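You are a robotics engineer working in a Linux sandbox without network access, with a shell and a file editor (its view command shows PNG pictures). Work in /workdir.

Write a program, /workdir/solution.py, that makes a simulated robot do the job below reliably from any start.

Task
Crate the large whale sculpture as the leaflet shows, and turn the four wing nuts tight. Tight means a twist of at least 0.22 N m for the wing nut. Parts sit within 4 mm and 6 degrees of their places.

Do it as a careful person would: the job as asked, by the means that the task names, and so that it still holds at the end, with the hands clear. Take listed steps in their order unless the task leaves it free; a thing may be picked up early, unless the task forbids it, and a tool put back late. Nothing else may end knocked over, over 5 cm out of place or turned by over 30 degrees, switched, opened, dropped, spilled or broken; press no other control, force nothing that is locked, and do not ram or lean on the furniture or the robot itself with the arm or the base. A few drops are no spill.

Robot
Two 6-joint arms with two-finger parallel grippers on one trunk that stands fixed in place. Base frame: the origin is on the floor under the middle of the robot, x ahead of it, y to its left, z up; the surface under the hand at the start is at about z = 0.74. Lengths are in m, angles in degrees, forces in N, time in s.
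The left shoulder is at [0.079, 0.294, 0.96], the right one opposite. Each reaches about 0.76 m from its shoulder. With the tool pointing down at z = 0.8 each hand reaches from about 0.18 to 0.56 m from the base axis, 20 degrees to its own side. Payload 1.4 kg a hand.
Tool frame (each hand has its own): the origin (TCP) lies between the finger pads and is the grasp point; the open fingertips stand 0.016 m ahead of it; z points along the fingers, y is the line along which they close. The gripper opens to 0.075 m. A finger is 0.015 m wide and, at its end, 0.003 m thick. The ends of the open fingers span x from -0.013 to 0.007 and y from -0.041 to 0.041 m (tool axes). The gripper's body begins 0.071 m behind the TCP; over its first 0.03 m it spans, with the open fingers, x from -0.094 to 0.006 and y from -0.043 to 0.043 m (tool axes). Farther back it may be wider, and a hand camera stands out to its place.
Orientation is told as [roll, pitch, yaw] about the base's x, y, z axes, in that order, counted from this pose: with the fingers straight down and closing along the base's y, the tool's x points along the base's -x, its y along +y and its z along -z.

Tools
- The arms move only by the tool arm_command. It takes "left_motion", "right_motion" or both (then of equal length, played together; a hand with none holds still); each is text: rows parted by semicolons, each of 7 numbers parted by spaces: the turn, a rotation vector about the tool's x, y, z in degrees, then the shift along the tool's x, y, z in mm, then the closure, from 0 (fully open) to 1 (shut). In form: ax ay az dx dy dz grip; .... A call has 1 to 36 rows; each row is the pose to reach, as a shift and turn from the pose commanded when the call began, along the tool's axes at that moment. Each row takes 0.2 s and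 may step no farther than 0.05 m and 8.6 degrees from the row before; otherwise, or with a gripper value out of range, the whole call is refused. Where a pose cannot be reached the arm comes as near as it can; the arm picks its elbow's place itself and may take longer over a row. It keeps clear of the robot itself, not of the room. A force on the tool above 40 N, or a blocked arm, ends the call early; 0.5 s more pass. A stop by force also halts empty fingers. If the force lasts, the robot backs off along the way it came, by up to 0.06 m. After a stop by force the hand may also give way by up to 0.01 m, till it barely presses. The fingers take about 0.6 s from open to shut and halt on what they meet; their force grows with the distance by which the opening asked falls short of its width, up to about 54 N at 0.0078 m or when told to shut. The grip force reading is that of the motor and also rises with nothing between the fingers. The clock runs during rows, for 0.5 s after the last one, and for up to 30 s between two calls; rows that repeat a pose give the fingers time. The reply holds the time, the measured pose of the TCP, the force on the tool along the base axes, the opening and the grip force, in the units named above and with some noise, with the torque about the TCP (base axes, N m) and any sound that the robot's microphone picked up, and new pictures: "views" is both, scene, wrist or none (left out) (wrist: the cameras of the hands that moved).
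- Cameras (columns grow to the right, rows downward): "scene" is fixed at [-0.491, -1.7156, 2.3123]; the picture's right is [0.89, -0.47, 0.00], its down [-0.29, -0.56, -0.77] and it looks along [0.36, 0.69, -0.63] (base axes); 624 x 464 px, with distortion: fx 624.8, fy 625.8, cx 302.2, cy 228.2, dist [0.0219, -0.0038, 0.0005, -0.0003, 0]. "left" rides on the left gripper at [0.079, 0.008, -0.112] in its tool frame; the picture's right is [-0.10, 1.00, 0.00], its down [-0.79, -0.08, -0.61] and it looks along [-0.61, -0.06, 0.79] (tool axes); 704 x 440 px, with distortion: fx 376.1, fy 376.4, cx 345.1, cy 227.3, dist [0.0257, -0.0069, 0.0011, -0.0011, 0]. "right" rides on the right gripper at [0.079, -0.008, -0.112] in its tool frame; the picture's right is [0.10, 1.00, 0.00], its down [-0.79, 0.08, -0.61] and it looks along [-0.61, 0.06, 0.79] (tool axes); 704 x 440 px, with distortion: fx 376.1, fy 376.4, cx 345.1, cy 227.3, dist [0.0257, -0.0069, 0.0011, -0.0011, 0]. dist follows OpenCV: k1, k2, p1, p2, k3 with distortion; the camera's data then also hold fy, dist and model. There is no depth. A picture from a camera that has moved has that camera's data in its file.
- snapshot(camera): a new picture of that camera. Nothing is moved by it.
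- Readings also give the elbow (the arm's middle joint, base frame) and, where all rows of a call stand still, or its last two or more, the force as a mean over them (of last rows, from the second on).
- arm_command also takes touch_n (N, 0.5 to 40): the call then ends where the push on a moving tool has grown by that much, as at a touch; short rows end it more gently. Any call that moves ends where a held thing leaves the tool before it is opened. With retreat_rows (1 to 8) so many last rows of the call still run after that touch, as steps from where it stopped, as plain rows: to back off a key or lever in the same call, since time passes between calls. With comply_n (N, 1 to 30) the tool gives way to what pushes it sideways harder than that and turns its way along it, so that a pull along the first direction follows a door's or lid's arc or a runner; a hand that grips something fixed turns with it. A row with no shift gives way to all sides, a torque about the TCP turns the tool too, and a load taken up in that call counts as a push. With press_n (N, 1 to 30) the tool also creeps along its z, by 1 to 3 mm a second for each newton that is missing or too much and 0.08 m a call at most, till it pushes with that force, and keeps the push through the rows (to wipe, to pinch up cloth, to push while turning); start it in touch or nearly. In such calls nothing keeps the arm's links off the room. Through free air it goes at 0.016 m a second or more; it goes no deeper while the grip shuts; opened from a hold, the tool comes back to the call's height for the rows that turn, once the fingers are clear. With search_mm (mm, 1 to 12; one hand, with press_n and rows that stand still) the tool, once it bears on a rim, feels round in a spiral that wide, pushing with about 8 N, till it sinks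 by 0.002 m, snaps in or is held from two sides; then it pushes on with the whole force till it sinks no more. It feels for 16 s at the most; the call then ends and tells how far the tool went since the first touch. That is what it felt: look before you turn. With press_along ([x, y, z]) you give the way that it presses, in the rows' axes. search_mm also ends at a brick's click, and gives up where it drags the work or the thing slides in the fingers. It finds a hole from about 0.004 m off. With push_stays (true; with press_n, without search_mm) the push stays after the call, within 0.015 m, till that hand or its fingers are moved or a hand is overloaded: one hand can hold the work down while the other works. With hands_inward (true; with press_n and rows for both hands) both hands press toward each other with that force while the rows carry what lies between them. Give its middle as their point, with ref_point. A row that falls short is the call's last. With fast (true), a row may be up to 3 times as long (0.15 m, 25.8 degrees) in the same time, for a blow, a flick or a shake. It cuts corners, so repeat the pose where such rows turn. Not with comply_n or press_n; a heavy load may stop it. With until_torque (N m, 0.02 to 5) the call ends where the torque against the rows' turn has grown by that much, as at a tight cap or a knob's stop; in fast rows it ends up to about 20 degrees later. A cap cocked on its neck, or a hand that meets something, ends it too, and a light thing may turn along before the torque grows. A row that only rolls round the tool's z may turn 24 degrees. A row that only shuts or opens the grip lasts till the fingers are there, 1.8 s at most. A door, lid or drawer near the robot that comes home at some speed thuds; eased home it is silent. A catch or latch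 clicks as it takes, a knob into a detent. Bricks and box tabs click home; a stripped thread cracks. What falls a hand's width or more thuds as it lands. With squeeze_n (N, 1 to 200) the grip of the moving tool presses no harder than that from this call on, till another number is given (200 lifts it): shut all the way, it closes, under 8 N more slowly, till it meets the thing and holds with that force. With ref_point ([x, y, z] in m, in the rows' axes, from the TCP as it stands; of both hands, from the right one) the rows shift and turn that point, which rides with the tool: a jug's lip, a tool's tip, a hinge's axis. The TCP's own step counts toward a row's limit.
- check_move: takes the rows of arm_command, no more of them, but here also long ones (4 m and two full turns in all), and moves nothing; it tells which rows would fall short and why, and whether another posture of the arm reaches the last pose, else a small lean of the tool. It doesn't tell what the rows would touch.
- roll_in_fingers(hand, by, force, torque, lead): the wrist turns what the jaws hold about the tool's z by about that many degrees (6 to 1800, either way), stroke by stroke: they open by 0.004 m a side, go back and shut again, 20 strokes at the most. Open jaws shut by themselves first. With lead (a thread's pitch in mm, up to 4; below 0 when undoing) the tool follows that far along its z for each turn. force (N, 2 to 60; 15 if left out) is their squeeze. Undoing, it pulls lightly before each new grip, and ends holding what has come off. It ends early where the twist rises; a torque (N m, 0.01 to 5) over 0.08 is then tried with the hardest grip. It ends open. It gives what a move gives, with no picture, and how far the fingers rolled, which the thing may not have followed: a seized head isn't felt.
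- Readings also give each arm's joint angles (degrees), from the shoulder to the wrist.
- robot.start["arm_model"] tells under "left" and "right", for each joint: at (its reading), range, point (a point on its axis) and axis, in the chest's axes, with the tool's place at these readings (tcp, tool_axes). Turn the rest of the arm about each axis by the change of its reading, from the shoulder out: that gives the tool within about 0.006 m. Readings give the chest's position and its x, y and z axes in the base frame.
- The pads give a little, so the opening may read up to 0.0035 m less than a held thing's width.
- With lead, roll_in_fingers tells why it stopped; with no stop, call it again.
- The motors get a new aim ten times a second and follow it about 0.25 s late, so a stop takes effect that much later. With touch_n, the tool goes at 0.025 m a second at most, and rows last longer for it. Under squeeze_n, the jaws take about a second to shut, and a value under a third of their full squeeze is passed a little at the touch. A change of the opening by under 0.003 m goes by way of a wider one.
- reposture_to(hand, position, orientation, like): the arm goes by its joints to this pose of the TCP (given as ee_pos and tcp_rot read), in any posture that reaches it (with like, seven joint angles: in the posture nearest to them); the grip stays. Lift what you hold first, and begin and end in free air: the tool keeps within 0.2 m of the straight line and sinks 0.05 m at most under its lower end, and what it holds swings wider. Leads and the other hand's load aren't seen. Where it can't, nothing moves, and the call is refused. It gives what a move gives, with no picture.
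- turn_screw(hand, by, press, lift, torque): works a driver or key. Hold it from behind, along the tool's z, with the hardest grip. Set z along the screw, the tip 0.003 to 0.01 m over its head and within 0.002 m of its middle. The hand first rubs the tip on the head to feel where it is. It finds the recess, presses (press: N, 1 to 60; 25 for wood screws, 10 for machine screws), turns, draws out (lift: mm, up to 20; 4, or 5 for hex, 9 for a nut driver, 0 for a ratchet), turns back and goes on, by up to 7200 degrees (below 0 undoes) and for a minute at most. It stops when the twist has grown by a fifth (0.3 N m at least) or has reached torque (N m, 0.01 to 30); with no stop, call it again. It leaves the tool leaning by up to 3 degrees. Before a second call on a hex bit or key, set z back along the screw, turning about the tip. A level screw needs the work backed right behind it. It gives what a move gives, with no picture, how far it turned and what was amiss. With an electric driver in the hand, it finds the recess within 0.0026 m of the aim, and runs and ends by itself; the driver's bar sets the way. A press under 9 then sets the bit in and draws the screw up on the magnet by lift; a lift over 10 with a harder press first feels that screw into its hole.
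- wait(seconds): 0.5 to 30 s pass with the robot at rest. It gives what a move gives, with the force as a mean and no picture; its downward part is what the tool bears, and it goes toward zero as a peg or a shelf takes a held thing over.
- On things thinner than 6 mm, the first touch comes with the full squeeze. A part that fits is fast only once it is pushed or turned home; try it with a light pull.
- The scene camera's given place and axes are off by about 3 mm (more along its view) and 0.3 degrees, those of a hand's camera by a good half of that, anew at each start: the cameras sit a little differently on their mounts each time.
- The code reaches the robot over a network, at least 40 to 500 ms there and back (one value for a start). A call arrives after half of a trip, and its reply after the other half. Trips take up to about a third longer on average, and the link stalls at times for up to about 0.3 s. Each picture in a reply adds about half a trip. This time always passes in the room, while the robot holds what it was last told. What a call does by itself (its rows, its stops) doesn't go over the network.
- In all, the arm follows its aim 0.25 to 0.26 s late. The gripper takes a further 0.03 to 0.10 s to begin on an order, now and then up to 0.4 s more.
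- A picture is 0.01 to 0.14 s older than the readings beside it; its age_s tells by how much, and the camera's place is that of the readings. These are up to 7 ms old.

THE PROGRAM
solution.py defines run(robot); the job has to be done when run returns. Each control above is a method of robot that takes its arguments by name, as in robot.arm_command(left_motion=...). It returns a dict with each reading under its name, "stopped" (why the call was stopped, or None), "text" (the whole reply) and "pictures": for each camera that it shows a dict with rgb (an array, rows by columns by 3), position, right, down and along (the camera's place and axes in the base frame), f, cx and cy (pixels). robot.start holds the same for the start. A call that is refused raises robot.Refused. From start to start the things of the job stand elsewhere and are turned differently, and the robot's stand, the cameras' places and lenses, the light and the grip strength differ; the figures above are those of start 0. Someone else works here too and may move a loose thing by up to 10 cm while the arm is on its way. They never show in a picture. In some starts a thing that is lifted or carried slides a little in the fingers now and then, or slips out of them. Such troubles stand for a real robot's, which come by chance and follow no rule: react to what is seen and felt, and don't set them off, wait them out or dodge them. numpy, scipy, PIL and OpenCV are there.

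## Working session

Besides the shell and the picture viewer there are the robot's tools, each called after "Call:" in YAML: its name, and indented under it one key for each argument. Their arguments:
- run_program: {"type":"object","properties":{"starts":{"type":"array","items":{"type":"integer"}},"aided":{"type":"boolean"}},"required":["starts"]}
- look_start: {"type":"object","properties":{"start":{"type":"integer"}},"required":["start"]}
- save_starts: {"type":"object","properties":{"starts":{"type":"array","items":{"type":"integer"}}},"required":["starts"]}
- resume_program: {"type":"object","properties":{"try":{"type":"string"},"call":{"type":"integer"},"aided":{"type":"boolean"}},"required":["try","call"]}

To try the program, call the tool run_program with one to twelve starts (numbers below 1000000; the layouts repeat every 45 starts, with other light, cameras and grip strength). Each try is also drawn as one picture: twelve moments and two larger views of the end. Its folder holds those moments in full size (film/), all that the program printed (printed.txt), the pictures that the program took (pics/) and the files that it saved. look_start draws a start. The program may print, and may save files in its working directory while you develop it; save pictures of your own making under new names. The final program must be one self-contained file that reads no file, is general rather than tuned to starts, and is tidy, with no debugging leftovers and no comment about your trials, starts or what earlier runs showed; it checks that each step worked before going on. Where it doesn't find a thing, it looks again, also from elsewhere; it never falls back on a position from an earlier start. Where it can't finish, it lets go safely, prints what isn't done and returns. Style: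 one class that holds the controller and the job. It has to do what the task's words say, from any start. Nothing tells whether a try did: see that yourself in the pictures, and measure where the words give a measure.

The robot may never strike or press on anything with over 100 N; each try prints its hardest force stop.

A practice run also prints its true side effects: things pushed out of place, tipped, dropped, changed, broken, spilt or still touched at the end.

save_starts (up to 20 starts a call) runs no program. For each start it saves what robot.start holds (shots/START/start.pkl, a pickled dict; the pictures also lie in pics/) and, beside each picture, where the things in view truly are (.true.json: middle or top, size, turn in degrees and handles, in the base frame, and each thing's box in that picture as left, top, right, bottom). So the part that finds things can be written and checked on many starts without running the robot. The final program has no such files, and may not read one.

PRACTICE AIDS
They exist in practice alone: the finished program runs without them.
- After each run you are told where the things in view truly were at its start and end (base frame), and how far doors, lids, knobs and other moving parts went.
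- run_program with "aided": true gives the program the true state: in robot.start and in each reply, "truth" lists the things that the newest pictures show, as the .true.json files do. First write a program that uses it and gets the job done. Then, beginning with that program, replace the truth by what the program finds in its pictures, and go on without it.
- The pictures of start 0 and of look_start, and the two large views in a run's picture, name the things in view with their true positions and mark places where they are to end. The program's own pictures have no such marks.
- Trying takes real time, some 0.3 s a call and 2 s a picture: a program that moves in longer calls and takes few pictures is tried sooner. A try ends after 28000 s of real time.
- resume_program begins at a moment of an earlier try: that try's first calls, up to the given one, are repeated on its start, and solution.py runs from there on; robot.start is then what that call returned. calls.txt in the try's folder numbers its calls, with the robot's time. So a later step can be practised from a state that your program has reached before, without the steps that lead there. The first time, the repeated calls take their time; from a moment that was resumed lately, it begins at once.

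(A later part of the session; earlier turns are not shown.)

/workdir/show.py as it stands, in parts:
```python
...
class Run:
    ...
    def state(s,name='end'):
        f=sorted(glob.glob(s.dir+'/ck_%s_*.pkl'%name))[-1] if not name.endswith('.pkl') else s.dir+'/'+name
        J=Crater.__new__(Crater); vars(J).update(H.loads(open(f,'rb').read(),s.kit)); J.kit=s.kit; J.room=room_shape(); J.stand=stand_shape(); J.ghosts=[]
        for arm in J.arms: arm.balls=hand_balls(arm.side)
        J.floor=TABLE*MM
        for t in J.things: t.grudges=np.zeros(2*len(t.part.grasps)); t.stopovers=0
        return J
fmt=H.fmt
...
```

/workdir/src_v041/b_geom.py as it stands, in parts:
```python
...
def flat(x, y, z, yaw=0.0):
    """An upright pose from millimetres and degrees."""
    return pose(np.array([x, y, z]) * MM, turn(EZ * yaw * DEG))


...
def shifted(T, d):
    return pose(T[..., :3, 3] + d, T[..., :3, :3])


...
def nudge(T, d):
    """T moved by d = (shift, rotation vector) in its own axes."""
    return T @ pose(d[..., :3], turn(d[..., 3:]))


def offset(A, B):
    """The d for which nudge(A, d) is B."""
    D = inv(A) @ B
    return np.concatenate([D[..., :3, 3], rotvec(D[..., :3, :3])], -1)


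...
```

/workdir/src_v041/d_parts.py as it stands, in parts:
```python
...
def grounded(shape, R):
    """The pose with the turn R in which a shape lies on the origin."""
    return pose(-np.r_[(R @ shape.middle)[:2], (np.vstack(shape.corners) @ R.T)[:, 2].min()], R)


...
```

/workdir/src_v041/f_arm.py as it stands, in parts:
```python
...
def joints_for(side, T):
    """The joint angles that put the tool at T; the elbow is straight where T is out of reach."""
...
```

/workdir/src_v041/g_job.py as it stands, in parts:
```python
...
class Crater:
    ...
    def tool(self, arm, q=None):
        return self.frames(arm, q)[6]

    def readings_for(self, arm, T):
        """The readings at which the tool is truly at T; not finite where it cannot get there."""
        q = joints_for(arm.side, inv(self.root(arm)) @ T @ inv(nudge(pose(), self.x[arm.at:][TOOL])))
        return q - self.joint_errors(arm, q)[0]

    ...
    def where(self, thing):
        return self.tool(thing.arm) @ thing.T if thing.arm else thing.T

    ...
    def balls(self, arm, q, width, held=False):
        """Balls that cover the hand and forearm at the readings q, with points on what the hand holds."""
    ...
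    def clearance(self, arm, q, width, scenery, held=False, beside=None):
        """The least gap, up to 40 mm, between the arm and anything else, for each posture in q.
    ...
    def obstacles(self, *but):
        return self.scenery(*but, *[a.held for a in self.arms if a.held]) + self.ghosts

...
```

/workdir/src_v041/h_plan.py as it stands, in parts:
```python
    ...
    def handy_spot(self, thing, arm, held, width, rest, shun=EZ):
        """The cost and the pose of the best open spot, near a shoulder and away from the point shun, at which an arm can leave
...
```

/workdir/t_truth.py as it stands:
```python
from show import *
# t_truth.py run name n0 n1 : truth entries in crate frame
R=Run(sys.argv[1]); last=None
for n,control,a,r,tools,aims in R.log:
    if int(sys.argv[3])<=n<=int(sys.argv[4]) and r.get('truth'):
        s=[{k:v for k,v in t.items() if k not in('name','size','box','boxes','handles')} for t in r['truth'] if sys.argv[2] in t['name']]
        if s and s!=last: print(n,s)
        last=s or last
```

```bash
cd /workdir && awk -F'[][ ]' '$2>=56 && $2<=94' runs/041_start128/trace.txt | grep -v "track [a-z]* \(base\)" | cut -c1-170 | head -70; python t_truth.py 041_start128 "foam cradle" 56 94 | cut -c1-220;  python show.py 041_start128 57-92 5 0.45
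```

```text
[56 152]   track right cradle ok share 0.84 seen 104 sur 1 [ 0.12  0.54  1.07  1.25 -0.07  0.33]
[58 160]   track right cradle ok share 0.86 seen 107 sur 0 [-0.03  0.05 -0.69  0.13  0.02 -0.05]
[59 162] down [ 1.1 -0.8  1.4] [-0.3 -0.1  0.3] F [-1.  0.  4.] w 57.2
[62 166]   track right cradle ok share 0.87 seen 145 sur 2 [ 1.17 -0.36  0.86  0.22  0.08  0.23]
[62 166] MOVE cradle (46.3 -245.4 -25.5|0.2 0.1 15.2) r12/12:1.2 pinch [-17.   0.  22.] to (0.0 -64.0 -4.8|0.0 0.0 0.0)
[64 173]   track right cradle ok share 0.92 seen 81 sur 0 [ 0.57 -0.05  0.08  0.04 -0.05  0.07]
[64 173]   track right lid ok share 0.90 seen 204 sur 2 [-1.11  0.23 -0.15  0.2  -0.19 -0.08]
[66 177]   track right cradle ok share 0.83 seen 102 sur 0 [-0.23 -0.    0.32 -0.06  0.15 -0.16]
[66 177] settle 2.05 in 0
[69 181] settle 0.94 in 2
[70 182] grip w 15.4
[72 185]   track right cradle ok share 0.92 seen 42 sur 0 [-0.02  0.    0.13 -0.03  0.08  0.05]
[73 188] STOPPED arm_command stopped in row 11 (right hand): the held thing left the tool; the commanded pose is now the measured one
[73 188] TROUBLE RuntimeError('the cradle has slipped out of the fingers') send
[77 195] detect cradle 0.4s
[77 195] detect cradle 0.0s
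[77 195] detect cradle 0.0s
[77 195] detect cradle 0.5s 
[77 195] detect cradle 0.1s
[77 195] detect cradle 0.1s
[77 195] MOVE cradle (-8.3 -218.2 -18.6|88.3 -0.4 3.6) r13s15R*:13.7 pinch [ 0.  0. 29.] to (45.0 -220.0 -25.7|0.0 0.0 105.0)
[79 205]   track right cradle ok share 0.91 seen 87 sur 0 [-1.5  -0.39  0.35  0.   -0.22  0.04]
[79 205]   track right lid ok share 0.96 seen 295 sur 2 [-0.91 -0.44  0.83 -0.08  0.    0.05]
[79 205]   track right post ok share 0.88 seen 112 sur 1 [ 0.14  0.58 -0.07  0.17  0.03 -0.73]
[79 205]   track right post ok share 0.92 seen 63 sur 10 [-0.47  0.68  0.31  0.03  0.32  5.96]
[79 205]   track right nut ok share 0.91 seen 77 sur 0 [ 0.72 -1.03  0.09  0.03 -0.01  0.53]
[81 208]   track right cradle ok share 0.90 seen 99 sur 3 [ 0.36 -0.02 -1.03  0.04  0.06  0.04]
[82 209] settle 2.42 in 1
[85 213] settle 0.93 in 2
[86 214] grip w 57.1
[88 217]   track right cradle ok share 0.87 seen 107 sur 4 [ 0.53  1.26  0.75  1.84  0.2  -0.31]
[90 227] STOPPED arm_command stopped in row 8 (right hand): the force on the tool passed its limit at 40 N (the readings are from after the stop); the commanded pose is n
[90 227] TROUBLE RuntimeError('the right arm was stopped on its way: stopped in row 8 (right hand): the force on the tool passed its limit at 40 N (the readings are from 
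[91 228]   track right cradle ok share 0.69 seen 108 sur 5 [-0.49  1.08  0.13  2.72 -0.07  0.03]
[92 230] TROUBLE RuntimeError('there is no room to put the cradle down') free_hands
[93 232]   track right cradle ok share 0.95 seen 108 sur 0 [-0.08  0.09 -0.    0.06  0.05 -0.04]
[94 233] TROUBLE RuntimeError('there is no room to put the cradle down') free_hands
56 [{'centre': [0.581, -0.109, 0.775], 'yaw': 88.0, 'tilt': 0, 'foot_top_z': [0.757, 0.793]}, {'centre': [0.458, -0.14, 0.779], 'yaw': 0.0, 'tilt': 0, 'foot_top_z': [0.761, 0.797]}]
57 [{'centre': [0.507, -0.405, 0.777], 'yaw': 15.0, 'tilt': 2, 'foot_top_z': [0.759, 0.796]}, {'centre': [0.458, -0.14, 0.779], 'yaw': 0.0, 'tilt': 0, 'foot_top_z': [0.761, 0.797]}]
59 [{'centre': [0.506, -0.407, 0.758], 'yaw': 15.0, 'tilt': 2, 'foot_top_z': [0.74, 0.777]}, {'centre': [0.458, -0.14, 0.779], 'yaw': 0.0, 'tilt': 0, 'foot_top_z': [0.761, 0.797]}]
60 [{'centre': [0.506, -0.407, 0.758], 'yaw': 15.0, 'tilt': 0, 'foot_top_z': [0.74, 0.776]}, {'centre': [0.458, -0.14, 0.779], 'yaw': 0.0, 'tilt': 0, 'foot_top_z': [0.761, 0.797]}]
71 [{'centre': [0.506, -0.407, 0.775], 'yaw': 15.0, 'tilt': 0, 'foot_top_z': [0.757, 0.793]}, {'centre': [0.458, -0.14, 0.779], 'yaw': 0.0, 'tilt': 0, 'foot_top_z': [0.761, 0.797]}]
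72 [{'centre': [0.506, -0.408, 0.775], 'yaw': 15.0, 'tilt': 0, 'foot_top_z': [0.757, 0.793]}, {'centre': [0.458, -0.14, 0.779], 'yaw': 0.0, 'tilt': 0, 'foot_top_z': [0.761, 0.797]}]
73 [{'centre': [0.452, -0.398, 0.748], 'yaw': 4.0, 'tilt': 90, 'foot_top_z': [0.74, 0.756]}, {'centre': [0.458, -0.14, 0.779], 'yaw': 0.0, 'tilt': 0, 'foot_top_z': [0.761, 0.797]}]
86 [{'centre': [0.453, -0.397, 0.748], 'yaw': 3.0, 'tilt': 90, 'foot_top_z': [0.74, 0.756]}, {'centre': [0.458, -0.14, 0.779], 'yaw': 0.0, 'tilt': 0, 'foot_top_z': [0.761, 0.797]}]
87 [{'centre': [0.452, -0.397, 0.768], 'yaw': 3.0, 'tilt': 90, 'foot_top_z': [0.76, 0.776]}, {'centre': [0.458, -0.14, 0.779], 'yaw': 0.0, 'tilt': 0, 'foot_top_z': [0.761, 0.797]}]
88 [{'centre': [0.453, -0.398, 0.768], 'yaw': 3.0, 'tilt': 90, 'foot_top_z': [0.76, 0.776]}, {'centre': [0.458, -0.14, 0.779], 'yaw': 0.0, 'tilt': 0, 'foot_top_z': [0.761, 0.797]}]
89 [{'centre': [0.513, -0.38, 0.812], 'yaw': 101.0, 'tilt': 12, 'foot_top_z': [0.789, 0.836]}, {'centre': [0.458, -0.14, 0.779], 'yaw': 0.0, 'tilt': 0, 'foot_top_z': [0.761, 0.797]}]
90 [{'centre': [0.513, -0.382, 0.809], 'yaw': 105.0, 'tilt': 4, 'foot_top_z': [0.79, 0.829]}, {'centre': [0.458, -0.14, 0.779], 'yaw': 0.0, 'tilt': 0, 'foot_top_z': [0.761, 0.797]}]
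92 [{'centre': [0.509, -0.381, 0.825], 'yaw': 105.0, 'tilt': 3, 'foot_top_z': [0.806, 0.844]}, {'centre': [0.458, -0.14, 0.779], 'yaw': 0.0, 'tilt': 0, 'foot_top_z': [0.761, 0.797]}]
94 [{'centre': [0.506, -0.38, 0.842], 'yaw': 105.0, 'tilt': 2, 'foot_top_z': [0.823, 0.861]}, {'centre': [0.458, -0.14, 0.779], 'yaw': 0.0, 'tilt': 0, 'foot_top_z': [0.761, 0.797]}]
```

View /workdir/tmp/a.png

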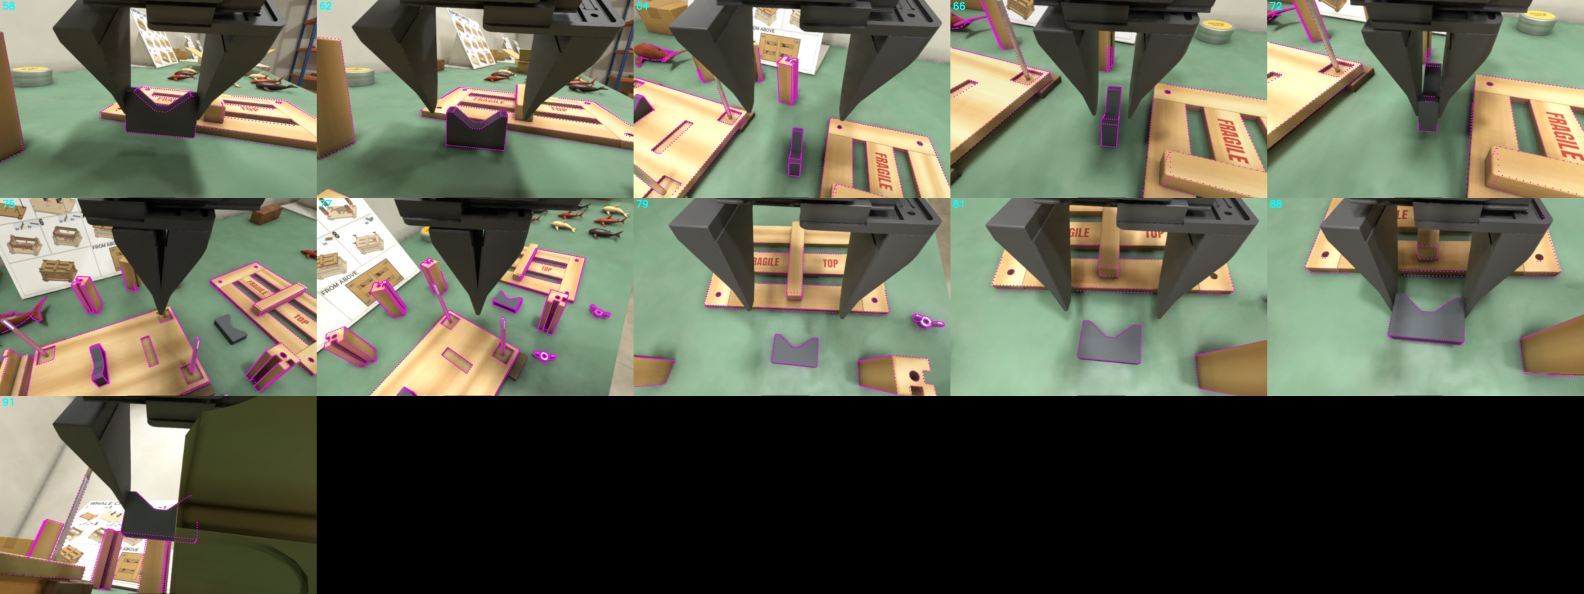

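```bash
cd /workdir && cat > q.py <<'E'
from show import *
import sim
R=Run('041_start128',sim.KIT)
J=R.state('ck_crad_90.pkl')
for e,nx in zip(R.log,R.log[1:]):
    n,c,a,r,tools,aims=e
    if 87<=n<=93:
        print(n,len(a['right_motion'].split(';')),r['right_joint angles'],r['right_ee_pos'],r['right_wrist_force'],fmt(tools[1]),'aim',(joints_for(1,nx[5][1])/DEG).round(0))
        if n in(89,90): print(r['stopped'],[l for l in r['text'].split('\n') if not l.startswith(('left_','right_','chest','clock'))])
e=[e for e in R.log if e[0]==90][0]; A=e[5][1]
arm=J.right
for row in e[2]['right_motion'].split(';'):
    v=np.array(row.split(),float); T=nudge(A,np.r_[v[3:6]*MM,v[:3]*DEG]); q=joints_for(1,T)
    m,rad=J.balls(arm,q,0.057,True); k=(m[:,2]-rad).argmin()
    print((q/DEG).round(0),fmt(J.tool(arm,q)),'gap %.0f'%(J.clearance(arm,q,0.057,J.obstacles(),True)/MM),'lowest',(m[k]/MM).round(0),rad[k]/MM)
for t in J.things: print(t.part.name,fmt(J.where(t)))
E
python q.py | cut -c1-250; python show.py 041_start128 88,91,93,95 2 1.0 raw
```

```text
87 2 [-25.2, 54.0, 0.0, 76.0, 59.4, 78.0, 60.3] [0.4534, -0.4052, 0.7819] [-2.6, 1.6, -0.3] (-7.2 -247.7 11.2|179.4 -13.4 93.4) aim [-25.  53.  76.  59.  78.  60.]
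88 1 [-25.1, 53.9, 0.0, 75.9, 59.4, 78.0, 60.3] [0.4543, -0.4051, 0.7823] [-0.7, -0.3, -1.7] (-6.3 -247.9 11.7|179.3 -13.3 93.5) aim [-25.  53.  76.  59.  78.  60.]
89 36 [-22.5, 35.7, 0.0, 134.5, -55.0, 54.8, -2.5] [0.5093, -0.3839, 0.8133] [0.6, 1.4, 4.0] (45.0 -223.6 57.8|149.0 68.7 161.7) aim [-23.  36. 135. -55.  54.  -5.]
None ["right joints allow a turn about the tool's z of: [120.0, -110.0]"]
90 8 [-22.7, 43.7, 0.0, 138.2, -76.8, 52.6, -10.1] [0.5084, -0.3849, 0.8071] [0.2, 0.3, 1.4] (43.3 -223.1 53.9|-168.0 80.1 -152.8) aim [-23.  44. 138. -77.  53. -10.]
stopped in row 8 (right hand): the force on the tool passed its limit at 40 N (the readings are from after the stop); the commanded pose is now the measured one ["right joints allow a turn about the tool's z of: [130.0, -70.0]", 'stops so far: 1, the
91 1 [-22.7, 43.7, 0.0, 138.2, -76.8, 52.6, -10.1] [0.5084, -0.3848, 0.807] [-0.9, -0.4, 1.1] (43.3 -223.0 53.8|-168.1 80.1 -152.8) aim [-23.  44. 138. -77.  53. -10.]
92 4 [-22.7, 38.6, 0.0, 139.9, -72.6, 52.7, -10.1] [0.5047, -0.3831, 0.8236] [1.7, -1.2, -1.4] (39.0 -221.9 70.9|-171.2 79.6 -156.0) aim [-23.  38. 140. -73.  53. -10.]
93 1 [-22.7, 38.6, 0.0, 139.9, -72.6, 52.7, -10.1] [0.5047, -0.3831, 0.8236] [0.8, -0.5, -1.1] (39.0 -221.9 70.9|-171.2 79.6 -156.0) aim [-23.  38. 140. -73.  53. -10.]
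[-23.  35. 137. -58.  54.  -6.] (38.8 -222.0 60.9|158.3 71.8 172.4) gap 3 lowest [ -94. -256.   15.] 17.0
[-23.  35. 139. -62.  53.  -8.] (36.5 -220.4 67.5|166.5 74.6 -178.5) gap 6 lowest [ -93. -259.   17.] 17.0
[-23.  34. 140. -66.  52. -11.] (33.5 -218.5 75.1|179.7 77.1 -164.4) gap 9 lowest [ -93. -263.   20.] 17.0
[-23.  39. 139. -69.  52. -11.] (35.6 -219.3 56.8|-179.6 77.0 -163.5) gap 11 lowest [ -91. -264.    2.] 17.0
[-23.  42. 139. -72.  52. -11.] (35.8 -219.4 44.6|-179.6 77.0 -163.6) gap -0 lowest [ -90. -264.  -10.] 17.0
[-23.  45. 138. -74.  52. -11.] (35.4 -219.2 33.0|-179.6 77.0 -163.6) gap -12 lowest [ -91. -264.  -21.] 17.0
[-23.  47. 138. -76.  52. -11.] (34.8 -219.0 25.2|-179.6 77.0 -163.6) gap -19 lowest [ -91. -264.  -29.] 17.0
[-23.  48. 138. -76.  52. -11.] (34.5 -218.8 21.4|-179.6 77.0 -163.6) gap -23 lowest [ -92. -263.  -33.] 17.0
base (0.0 0.0 0.0|0.0 0.0 0.0)
long rack (-22.9 229.2 -27.2|0.3 -0.2 -2.3)
short rack (-96.6 446.6 -26.7|-1.0 -0.1 165.6)
lid (12.3 -373.7 -25.6|-0.0 0.1 6.2)
whale (187.5 215.6 -26.7|-0.3 -0.2 88.5)
post (-105.7 -223.0 -25.8|0.2 0.1 94.1)
post (165.9 28.1 -25.4|-0.2 -0.2 60.7)
post (205.6 -79.9 -25.9|0.1 0.1 -133.8)
post (166.0 -183.7 -25.4|0.2 0.1 -87.0)
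cradle (54.5 -220.5 25.1|-3.4 2.2 105.1)
cradle (-0.3 22.1 -4.4|0.0 0.0 0.4)
nut (-123.3 -159.3 -25.9|0.0 0.0 21.3)
nut (-178.7 -73.4 -25.7|0.0 0.0 17.8)
nut (-179.9 -302.3 -25.4|0.0 -0.1 166.7)
nut (-149.8 70.3 -26.1|-0.1 -0.1 92.6)
long slat (-24.9 178.2 -21.5|0.3 -0.2 -2.3)
long slat (-23.6 212.2 -21.3|0.3 -0.2 -2.3)
long slat (-22.2 246.2 -21.1|0.3 -0.2 -2.3)
long slat (-20.8 280.2 -21.0|0.3 -0.2 -2.3)
short slat (-83.9 495.9 -19.8|-1.0 -0.1 165.6)
short slat (-92.4 463.0 -20.4|-1.0 -0.1 165.6)
short slat (-100.9 430.0 -21.0|-1.0 -0.1 165.6)
short slat (-109.4 397.1 -21.6|-1.0 -0.1 165.6)
```

View /workdir/tmp/a.png

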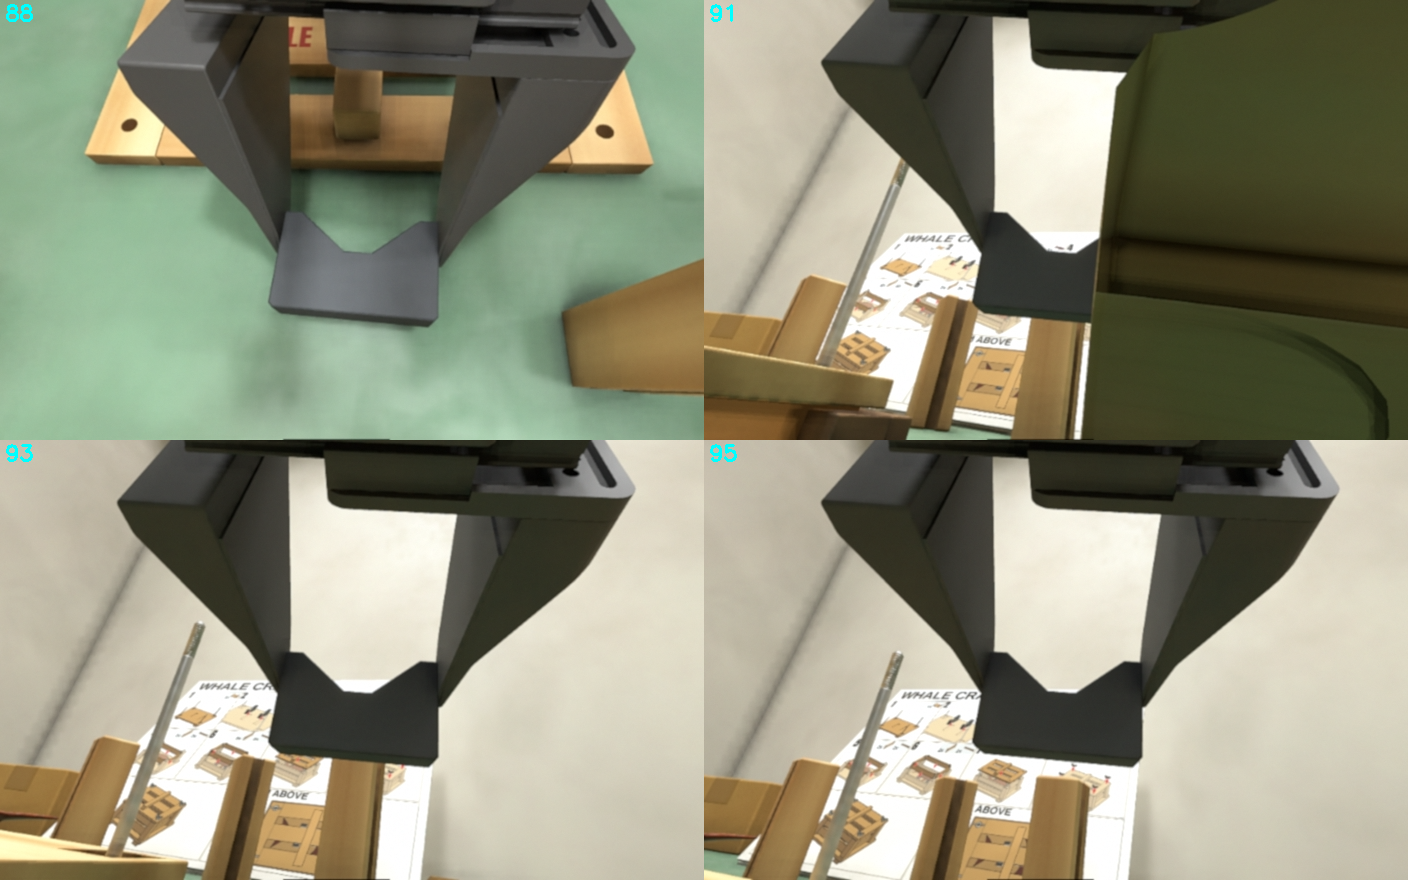

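```bash
cd /workdir && sed -n '/def cheapest/,/def ways_in/p' src/h_plan.py; cat src/d_parts.py | sed -n '95,232p'
```

```text
    def cheapest(self, tables, extra=0.0, without=()):
        """The column for which the tables' best rows cost the least together: that cost, the column and those rows."""
        while True:
            totals = extra + sum(table.costs.min(0) for table in tables)
            columns = np.argsort(totals)[:min(30, np.isfinite(totals).sum())]
            if not len(columns):
                return np.inf, 0, [0] * len(tables)
            rows = [table.costs[:, columns].argmin(0) for table in tables]
            if all(table.checked[row[0], columns[0]] for table, row in zip(tables, rows)):
                return totals[columns[0]], columns[0], [row[0] for row in rows]
            for table, row in zip(tables, rows):
                self.check_room(table, row, columns, without)

    def check_room(self, table, rows, columns, without=()):
        for a, arm in enumerate(self.arms):
            own = (table.arms[rows, columns] == a) & ~table.checked[rows, columns]
            at = rows[own], columns[own]
            if own.any():
                scenery = self.obstacles(table.thing, *without)
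                table.costs[at] += self.room_costs(arm, table.tools[at], table.openings[at], table.rise[at], scenery, table.least)
                table.checked[at] = True

    def lift_of(self, thing):
        """How far straight up a thing has to be taken to be free."""
        shape, heights = thing.part.shape, np.arange(5, 140, 5) * MM
        points = apply(self.where(thing), np.vstack([shape.edges[::4, :3], shape.tubes[::4, :3]])) + heights[:, None, None] * EZ
        near = gaps_to(self.scenery(thing), points, 0.0, 5 * MM).min(1) < 4 * MM
        return max(20 * MM, heights[near].max(initial=0) + 8 * MM)

    def ways_out(self, thing):
        """The table for picking a thing up: a row for each skew, a column for each arm and grasp."""
        part, tools, openings, extra = thing.part, [], [], []
        for skew in [skew for skew in part.skews if norm((thing.T[:3, :3] @ skew)[:2]) < (44 if part is self.kit.nut else 31) * DEG]:
            G = pose(part.pinches, turn(skew)) @ shifted(part.grasps, -part.pinches)
            opening = np.minimum(part.widths + PLAY + norm(skew) * part.spans, OPEN)
            middles, radii = spread_hand(self.right.balls, opening - 0.5 * PLAY)
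            clear = (gaps_to([(part.shape, pose())], apply(G, middles), radii, 1 * MM).min(1) > 0) | (norm(skew) == 0)
            clear &= (np.abs(skew) < part.most_skew + 0.1 * DEG).all(1)
            turned = thing.T @ G @ inv(part.grasps)
            if norm(skew) and abs(thing.T[2, :3] @ unit(skew)) > 0.9:
                corners = apply(turned[clear], part.shape.edges[::12, :3])
                clear[clear] = gaps_to(self.obstacles(thing), corners, 0.0, 5 * MM).min(1, initial=1.0) > 2 * MM
            tools.append(thing.T @ G)
            openings.append(opening)
            extra.append(np.where(clear, norm(skew) * 5 + (norm(skew) > 0), np.inf))
        return self.make_table(thing, np.repeat([0, 1], len(part.grasps)), np.tile(tools, (1, 2, 1, 1)), np.tile(openings, 2),
                               self.lift_of(thing), np.tile(extra + part.costs, 2) + thing.grudges, least=-3 * MM)

    def ways_in(self, thing, seat):

def whale_shape():
    """Its head points along +x."""
    wide = 1.11
    body = [(-54, 28.8, 3.5), (-44, 24.6, 5.5), (-32, 21.2, 8.5), (-18, 20, 12.2), (0, 20.6, 16.8), (20, 20.1, 19.7),
            (40, 20.2, 19.9), (54, 19, 18.9), (66, 17.7, 14.4), (74, 17.6, 10), (79, 18, 5.8)]
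    fins = [[(50.7, 23, 12.1), (43.9, 35.6, 8.2), (33.6, 42.8, 6), (9.2, 51.2, 2.3), (20.2, 36.2, 4.2), (30.5, 22, 12.7)],
            [(-51.8, 5, 28.1), (-62.5, 22.2, 30.3), (-80.6, 38, 33.2), (-76.3, 18.8, 31.7), (-70.5, 0, 31.6)]]
    pieces = tube(*[(x, 0, z, r) for x, z, r in body])
    rings = [[(x, y * wide, z + up) for y, up in circle(0.95 * r, n=10)] for x, z, r in [*body[::2], (83, 18, 2)]]
    for a, b in zip(rings, rings[1:]):
        pieces += solid(a + b)
    for fin in fins:
        for s in (1, -1):
            points = np.array(fin, float) * (1, s, 1)
            pieces += [piece for a, b in zip(points, points[1:]) for piece in edge(a, b, EZ, -EZ)]
            pieces += solid(np.vstack([points + 0.3 * EZ, points - 0.3 * EZ]))
    return make_shape(pieces, 3.0, wide)


def grounded(shape, R):
    """The pose with the turn R in which a shape lies on the origin."""
    return pose(-np.r_[(R @ shape.middle)[:2], (np.vstack(shape.corners) @ R.T)[:, 2].min()], R)


def hold(point, axis, width, cost, depth=5.0, rough=False, across=None, skew=(90, 90, 90), span=45):
    """A way to pinch a part: the point lies between the pads, depth ahead of the TCP and across it along the tool's x,
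    and the fingers close along axis. They may come to it askew by so many degrees about the part's axes, and then open
    wider by span for each radian. A rough hold will do for fetching the part but not for fitting it."""
    return Record(point=np.array(point, float), axis=unit(axis), width=width, cost=cost, rough=rough, skew=np.radians(skew),
                  span=span, pad=np.array([depth / 4 - 4 if across is None else across, 0, depth]))


def make_part(name, shape, colour, holds=(), twins=(), lying=(), period=180, guises=(0,), skews=(), weight=0.0,
              snug=(0.7, 0.7, 0.6, 1.2, 1.2, 1.2), deck=None):
    """twins: axes of half turns that leave it the same; lying: turns that bring it to its other ways of resting;
    guises: yaws at which it looks much the same; skews: turns that the closing fingers may give it;
    snug: how near to its seat it comes to rest, in millimetres and degrees; deck: the height of a face that things may lie on."""
    rests = [pose()] + [grounded(shape, Rotation.from_euler("xyz", angles, degrees=True).as_matrix()) for angles in lying]
    grasps = []
    for h in holds:
        middles, radii = spread_hand(hand_balls(0), (h.width + 3) * MM)
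        for y in (h.axis, -h.axis):
            z = turn(np.outer(np.arange(0, 360, 6) * DEG, y)) @ unit(np.cross(y, np.cross(y, EZ if abs(y[2]) < 0.9 else EY)))
            R = np.stack([np.cross(y, z), np.broadcast_to(y, z.shape), z], -1)
            G = pose((h.point - R @ h.pad) * MM, R)
            clear = (distance(shape, apply(G, middles)) > radii).all(1)
            grasps += [(T, h.point * MM, h.width * MM, h.cost, h.rough, h.skew, h.span * MM) for T in G[clear]]
    grasps, pinches, widths, costs, rough, most_skew, spans = map(np.array, zip(*grasps)) if grasps else [()] * 7
    return Record(name=name, shape=shape, colour=colour, rests=rests, period=period * DEG, weight=weight,
                  twins=[pose()] + [swung(pose(), unit(axis) * np.pi, shape.middle) for axis in twins],
                  guises=[flat(0, 0, 0, yaw) for yaw in guises], grasps=grasps, pinches=pinches, widths=widths, costs=costs,
                  rough=rough, deck=deck, snug=np.array(snug), most_skew=most_skew, spans=spans,
                  skews=[np.zeros(3)] + [np.array(skew) * sign * DEG for skew in skews for sign in (1, -1)])


def make_kit():
    kit = Record(base=make_part("base", base_shape(), "wood", deck=0.0))
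    kit.cradle = make_part(
        "cradle", cradle_shape(), "grey", twins=[EZ], lying=[(90, 0, 0), (0, 90, 0), (180, 0, 0)],
        skews=[EZ * 12, EZ * 24, EZ * 36, EZ * 48, EX * 15, EX * 30, (20, 0, 20), (20, 0, -20), (15, 0, 36), (15, 0, -36)],
        holds=[hold((0, 0, 14), EY, 16, 0), *[hold((x, 0, 22), EY, 16, 0.4) for x in (17, -17)],
               hold((0, 0, 24), EX, 58, 0.5, 5, True, skew=(30, 0, 12)), hold((0, 0, 29), EX, 58, 2, 11, True, skew=(30, 0, 12)),
               *[hold((x, 0, 28), EY, 16, 1, 11, True) for x in (24, -24)],
               *[hold((x, 0, 32), EY, 16, 3, 13.5, True, across) for x in (26, -26) for across in (3, -2)]])
    kit.whale = make_part(
        "whale", whale_shape(), "red", period=360, weight=1.0, lying=[(180, 0, 0)], skews=[EZ * 12, EZ * 24],
        snug=(1.5, 1, 1, 3, 3, 1.5),
        holds=[*[hold((x, 0, 23), turn(EX * roll) @ EY, 44, abs(x - 24) / 20 + 4 * abs(roll))
                 for x in (14, 24, 34) for roll in (0, 0.2, -0.2, 0.4, -0.4)],
               *[hold((-26, 0, 21), turn(EX * roll) @ EY, 25, 3, 8, True) for roll in (0, 0.4, -0.4, 0.6, -0.6, 0.8, -0.8)]])
    kit.post = make_part(
        "post", post_shape(), "wood", period=360, guises=(0, 90, 180, 270), twins=[(1, 1, 0)], weight=0.4,
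        lying=[(90, 0, 0), (-90, 0, 0)], skews=[EZ * 12, EZ * 24, *[axis * angle for axis in (EX, EY) for angle in (15, 33, 48)]],
        holds=[hold((0, 0, z), axis, 28, abs(z - 47.5) / 80 + (depth > 5), depth) for axis in (EX, EY)
               for z, depth in ((7, 10), (12, 5), (30, 5), (47.5, 5), (65, 5), (83, 5), (88, 10))])
    kit.racks = {}
    for name, length, along in (("long", 220, (0, 25, -25, 50, -50, 70, -70)), ("short", 110, (0, 14, -14, 28, -28))):
        setattr(kit, name, make_part(
            name + " slat", make_shape(slat_pieces(length), 3.0), "wood", twins=[EZ, EX, EY], lying=[(90, 0, 0)],
            weight=length / 500, snug=(0.7, 0.7, 0.6, 1.5, 0.4, 0.4),
            holds=[*[hold((x, 0, z), EY, 8, (x / 40) ** 2, 6) for x in along for z in (30, 14)],
                   *[hold((x, 0, 22), EZ, 35, 1, 13, True) for x in along[:5]]]))
        kit.racks[name] = [make_part(name + " rack", rack_shape(length, filled), "wood", deck=16.5) for filled in (True, False)]
    kit.lid = make_part(
        "lid", lid_shape(), "wood", twins=[EZ], weight=2.0, skews=[EY * 6, EY * 12], snug=(0.7, 0.7, 0.6, 0.3, 0.3, 0.4),
        deck=LID_TOP - POST_TOP,
        holds=[hold((0, y, z), EX, 21, abs(y) / 10 + (z - 23) / 6) for y in (0, 12, -12) for z in (23, 26)])
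    kit.nut = make_part(
        "nut", nut_shape(), "grey", twins=[EZ], snug=(0.6, 0.6, 1, 2, 2, 10),
        lying=[(90, 0, 0), (90, 15, 0), (90, -15, 0), (122, 0, 0)],
        skews=[EZ * 15, EZ * 30, EZ * 45, *[(roll, 0, yaw) for roll in (15, 30, 42) for yaw in (0, 20, -20, 40, -40)]],
        holds=[hold((0, 0, 6), EY, 16, 0, 11.5, skew=(0, 0, 45)), hold((0, 0, 6), EY, 16, 0.7, 12.7, across=3.2, skew=(0, 0, 45)),
               hold((0, 0, 13), EX, 35.6, 1.5, 9, skew=(0, 0, 15), span=10),
               *[hold((14.5 * s, 0, 13.5), EY, 3.6, 2, 12, True, skew=(42, 0, 40), span=5) for s in (1, -1)],
               *[hold((13 * s, 0, 12), (-0.75 * s, 0, 0.66), 11, 6, 13, True, skew=(0, 0, 20), span=0) for s in (1, -1)]])
    return kit


def make_steps(kit):
    """The leaflet's steps, each a list of seats. rise: how far above its seat a part meets the crate;
    releases: from how far above its seat, and at what lean, the part may be left to slide home."""
    def seat(part, x, y, z, yaw, mouth, releases=((0, 0),)):
        return Record(part=part, T=flat(x, y, z, yaw), rise=(mouth - z) * MM, releases=np.array(releases) * (MM, DEG),
                      slant=(8 if part is kit.whale else 3.8 if part is kit.cradle else 5.5) * DEG, thing=None, done=False, foreseen=False)

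    def slats(z):
        most = POST_TOP - 15 - z
        releases = [(drop, 0) for drop in np.linspace(0, most, 3 if z else 5)]
        releases += [(most + more, lean * s) for more, lean in ((0, 3.5), (3, 5.5)) for s in (1, -1)]
        return ([seat(kit.long, x, 0, z, 90, POST_TOP, releases) for x in (63, -63)]
                + [seat(kit.short, 0, y, z, 0, POST_TOP, releases) for y in (118, -118)])

    return {"cradles": [seat(kit.cradle, 0, y, SUNK, 0, 0) for y in SLOTS],
            "whale": [seat(kit.whale, 0, 0, 15, -90, 32)],
            "posts": [seat(kit.post, x, y, SUNK, yaw, ROD_TOP) for (x, y), yaw in zip(RODS, (180, 90, 270, 0))],
            "lower slats": slats(0), "upper slats": slats(44),
            "lid": [seat(kit.lid, 0, 0, POST_TOP, 90, ROD_TOP)],
            "wing nuts": [seat(kit.nut, x, y, NUT_TRAVEL[0], 0, ROD_TOP) for x, y in RODS]}


def stand_shape():
    """The robot's own platform, the arms' feet and the mast, in the robot's frame."""
    pieces = block(rectangle(300, 846, 13), 785, 878) + block(circle(60, -60, n=6), 878, 1600)
    for y in (300, -300):
        pieces += block(circle(70, 55, y, 8), 878, 1020)
    return make_shape(pieces, 10.0)


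def room_shape():
    """What stands round the work: the wall on the left and the leaflet with the box beside it."""
    leaflet = solid([(x, y, z) for y in (-260, 270) for x, z in ((252, TABLE), (397, 235), (480, TABLE))])
    return make_shape(leaflet + block(rectangle(1500, 100, 0, 650), -300, 900)
                      + block(rectangle(200, 340, 420, 430), TABLE, 90), 10.0)


PLATFORM_EDGE = np.array([0.163, 0, 0.878])
PLATE_POINTS = np.array([(x, y, 0) for x in (-70, -25, 25, 70) for y in (-125, -80, -25, 45, 90, 125)]) * MM
```

```bash
cd /workdir && cat > q.py <<'E'
from show import *
import sim
R=Run('041_start128',sim.KIT)
J=R.state('ck_crad_90.pkl'); arm=J.right; t=arm.held
print('planned',fmt(t.grasp),'actual',fmt(inv(t.T)),offset(t.grasp,inv(t.T))/H.U6)
spot=flat(45,-220,-25.7,105)
for G in (t.grasp,inv(t.T)):
  for up in (0,18):
    q=J.readings_for(arm,shifted(spot@G,EZ*up*MM)); print(fmt(spot@G),q/DEG,J.clearance(arm,q,0.057,J.obstacles(),True)/MM)
for rest in [*t.part.twins, grounded(t.part.shape, J.where(t)[:3, :3])]: print(J.handy_spot(t,arm,t.T,t.width,rest)[0])
for rest in t.part.rests: print(fmt(rest),J.handy_spot(t,arm,t.T,t.width,rest)[0])
E
python q.py | cut -c1-250; grep -n "firsts" src/h_plan.py | head -20
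```

```text
planned (0.0 10.2 33.4|180.0 60.0 90.0) actual (-0.7 9.8 29.4|179.2 76.9 89.5) [  3.31  -0.69   2.27  -0.36 -16.94   0.06]
(35.2 -222.6 7.7|-180.0 60.0 -165.0) [-19.78  38.6  131.15 -41.71  60.18 -19.74] 0.9676380909832268
(35.2 -222.6 7.7|-180.0 60.0 -165.0) [-19.78  34.62 131.38 -37.96  60.19 -19.73] 13.069211885333061
(35.7 -223.2 3.7|179.2 76.9 -165.5) [-23.12  52.85 135.71 -79.09  52.48 -10.6 ] -40.803254758566084
(35.7 -223.2 3.7|179.2 76.9 -165.5) [-23.11  48.22 137.2  -75.95  52.49 -10.59] -22.80356716666361
inf
inf
inf
(0.0 0.0 0.0|0.0 0.0 0.0) inf
(-0.0 17.8 8.0|90.0 0.0 0.0) 1.7609136882122303
(-17.8 -0.0 29.0|-0.0 90.0 0.0) inf
(-0.0 0.0 35.5|180.0 0.0 0.0) inf
141:    def move_to_spot(self, out, ways, firsts):
142:        """The first of two moves to the seats of ways: the thing is picked up by one of the columns firsts and stood on the bench."""
145:        halves = [[(column, np.where(out.checked, out.costs, np.inf)[:, column].min()) for column in firsts],
156:        return self.make_move(cost + (9 if self.is_slat(part) else 3) + 3 * thing.stopovers, out, firsts[rows[0]], spot=spots[spot])
185:        firsts = np.array(self.good_columns(out, 14), int)
187:        if not len(firsts) or not seconds:
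189:        columns, meetings = np.r_[firsts, [column for _, column in seconds]], self.meetings(part)
190:        own = np.r_[np.where(out.checked, out.costs, np.inf).min(0)[firsts], [ways[k].costs[:, c].min() for k, c in seconds]]
194:        for i in range(len(firsts)):
196:                if j >= len(firsts) and np.isfinite(totals := costs[i] + costs[j]).any():
207:                    k, column = seconds[j - len(firsts)]
208:                    return self.make_move(cost + 3, out, firsts[i], meeting=meetings[m], second=grasps[j], seat=seats[k],
288:                    firsts = self.good_columns(out, standing=True)
290:                        move = self.move_to_spot(out, [self.ways_in(thing, empty[own])], firsts)<sys>:0: UserWarning: Gimbal lock detected. Setting third angle to zero since it is not possible to uniquely determine all angles.
```

```bash
cd /workdir && awk -F'[][ ]' '$2>=76' runs/041_start134/trace.txt | grep -v "track [a-z]* \(base\)" | cut -c1-150 | uniq | head -40; python t_truth.py 041_start134 "foam cradle" 84 140 | cut -c1-250 | tail -5;  python show.py 041_start134 88-139 6 0.38
```

```text
[76 188]   track left cradle ok share 0.94 seen 16 sur 0 [-0.03  0.   -0.11  0.    0.05 -0.  ]
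[76 188]   track right cradle ok share 0.87 seen 30 sur 1 [-0.25 -0.01  0.13 -0.    0.7   0.06]
[76 188] dip (-1, 1) [-0.5 -0.3 -3.4] [-0.5 -0.  -4.1] F [2. 1. 1.] w 15.2
[77 190] bottom [-0.4 -0.3  0.9] [-0.3 -0.  -0. ] F [-1. -0. -0.] w 15.2
[81 194] search ['0.86/144', '0.86/144'] F [-1.  1. -0.] w 0.1
[81 194]   search cradle True [ 0.09 -0.19  0.28 -0.17  0.64  0.33]
[81 194] left [0.1 0.2 0.5] [-0.5 -0.2 57.3] F [ 2.  0. -0.] w 23.4
[81 194] MOVE cradle (187.7 69.0 -25.2|-0.1 0.1 38.8) l49s28R*:9.9 pinch [-24.   0.  28.] to (-165.0 -45.0 -25.7|0.0 0.0 -105.0)
[84 206]   track left cradle ok share 0.85 seen 127 sur 12 [-41.8  -10.5   13.52   0.66   0.74  -1.05]
[85 207] settle 0.52 in 1
[87 210] settle 0.57 in 1
[88 212] grip w 14.7
[90 213]   track left cradle ok share 0.87 seen 54 sur 11 [ 0.94  1.23  0.9  -0.74 -0.65 -0.3 ]
[91 222] STOPPED arm_command stopped in row 36 (left hand): the held thing left the tool; the commanded pose is now the measured one
[91 222] TROUBLE RuntimeError('the cradle has slipped out of the fingers') send
[95 230] detect cradle 1.2s
[95 230] detect cradle 0.1s
[95 230] detect cradle 2.8s
[95 230] detect cradle 0.6s
[105 257] detect cradle 3.3s
[105 257] detect cradle 1.7s
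[105 257] detect cradle 7.0s
[105 257] detect cradle 7.7s
[115 301] detect cradle 4.7s
[115 301] detect cradle 3.9s
[115 301] detect cradle 0.1s
[115 301] detect cradle 0.6s
[115 301] detect cradle 10.6s
[115 301] detect cradle 11.8s
[115 301] detect cradle 0.6s
[115 301] detect cradle 1.9s
[127 352] detect cradle 6.4s
[127 352] detect cradle 5.1s
[127 352] detect cradle 0.1s
[127 352] detect cradle 2.0s
[127 352] detect cradle 21.8s
[127 352] detect cradle 16.7s
[127 352] detect cradle 0.6s
[127 352] detect cradle 0.3s
[127 352] detect cradle 4.1s
84 [{'centre': [0.698, 0.005, 0.758], 'yaw': -142.0, 'tilt': 0, 'foot_top_z': [0.74, 0.776]}, {'centre': [0.508, -0.126, 0.779], 'yaw': -180.0, 'tilt': 0, 'foot_top_z': [0.761, 0.797]}]
88 [{'centre': [0.707, -0.001, 0.763], 'yaw': -159.0, 'tilt': 18, 'foot_top_z': [0.742, 0.785]}, {'centre': [0.508, -0.126, 0.779], 'yaw': -180.0, 'tilt': 0, 'foot_top_z': [0.761, 0.797]}]
89 [{'centre': [0.707, 0.0, 0.779], 'yaw': -159.0, 'tilt': 18, 'foot_top_z': [0.758, 0.8]}, {'centre': [0.508, -0.126, 0.779], 'yaw': -180.0, 'tilt': 0, 'foot_top_z': [0.761, 0.797]}]
90 [{'centre': [0.707, 0.0, 0.779], 'yaw': -159.0, 'tilt': 18, 'foot_top_z': [0.758, 0.801]}, {'centre': [0.508, -0.126, 0.779], 'yaw': -180.0, 'tilt': 0, 'foot_top_z': [0.761, 0.797]}]
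91 [{'centre': [0.376, 0.011, 0.759], 'yaw': -91.0, 'tilt': 90, 'foot_top_z': [0.74, 0.778]}, {'centre': [0.508, -0.126, 0.779], 'yaw': -180.0, 'tilt': 0, 'foot_top_z': [0.761, 0.797]}]
```

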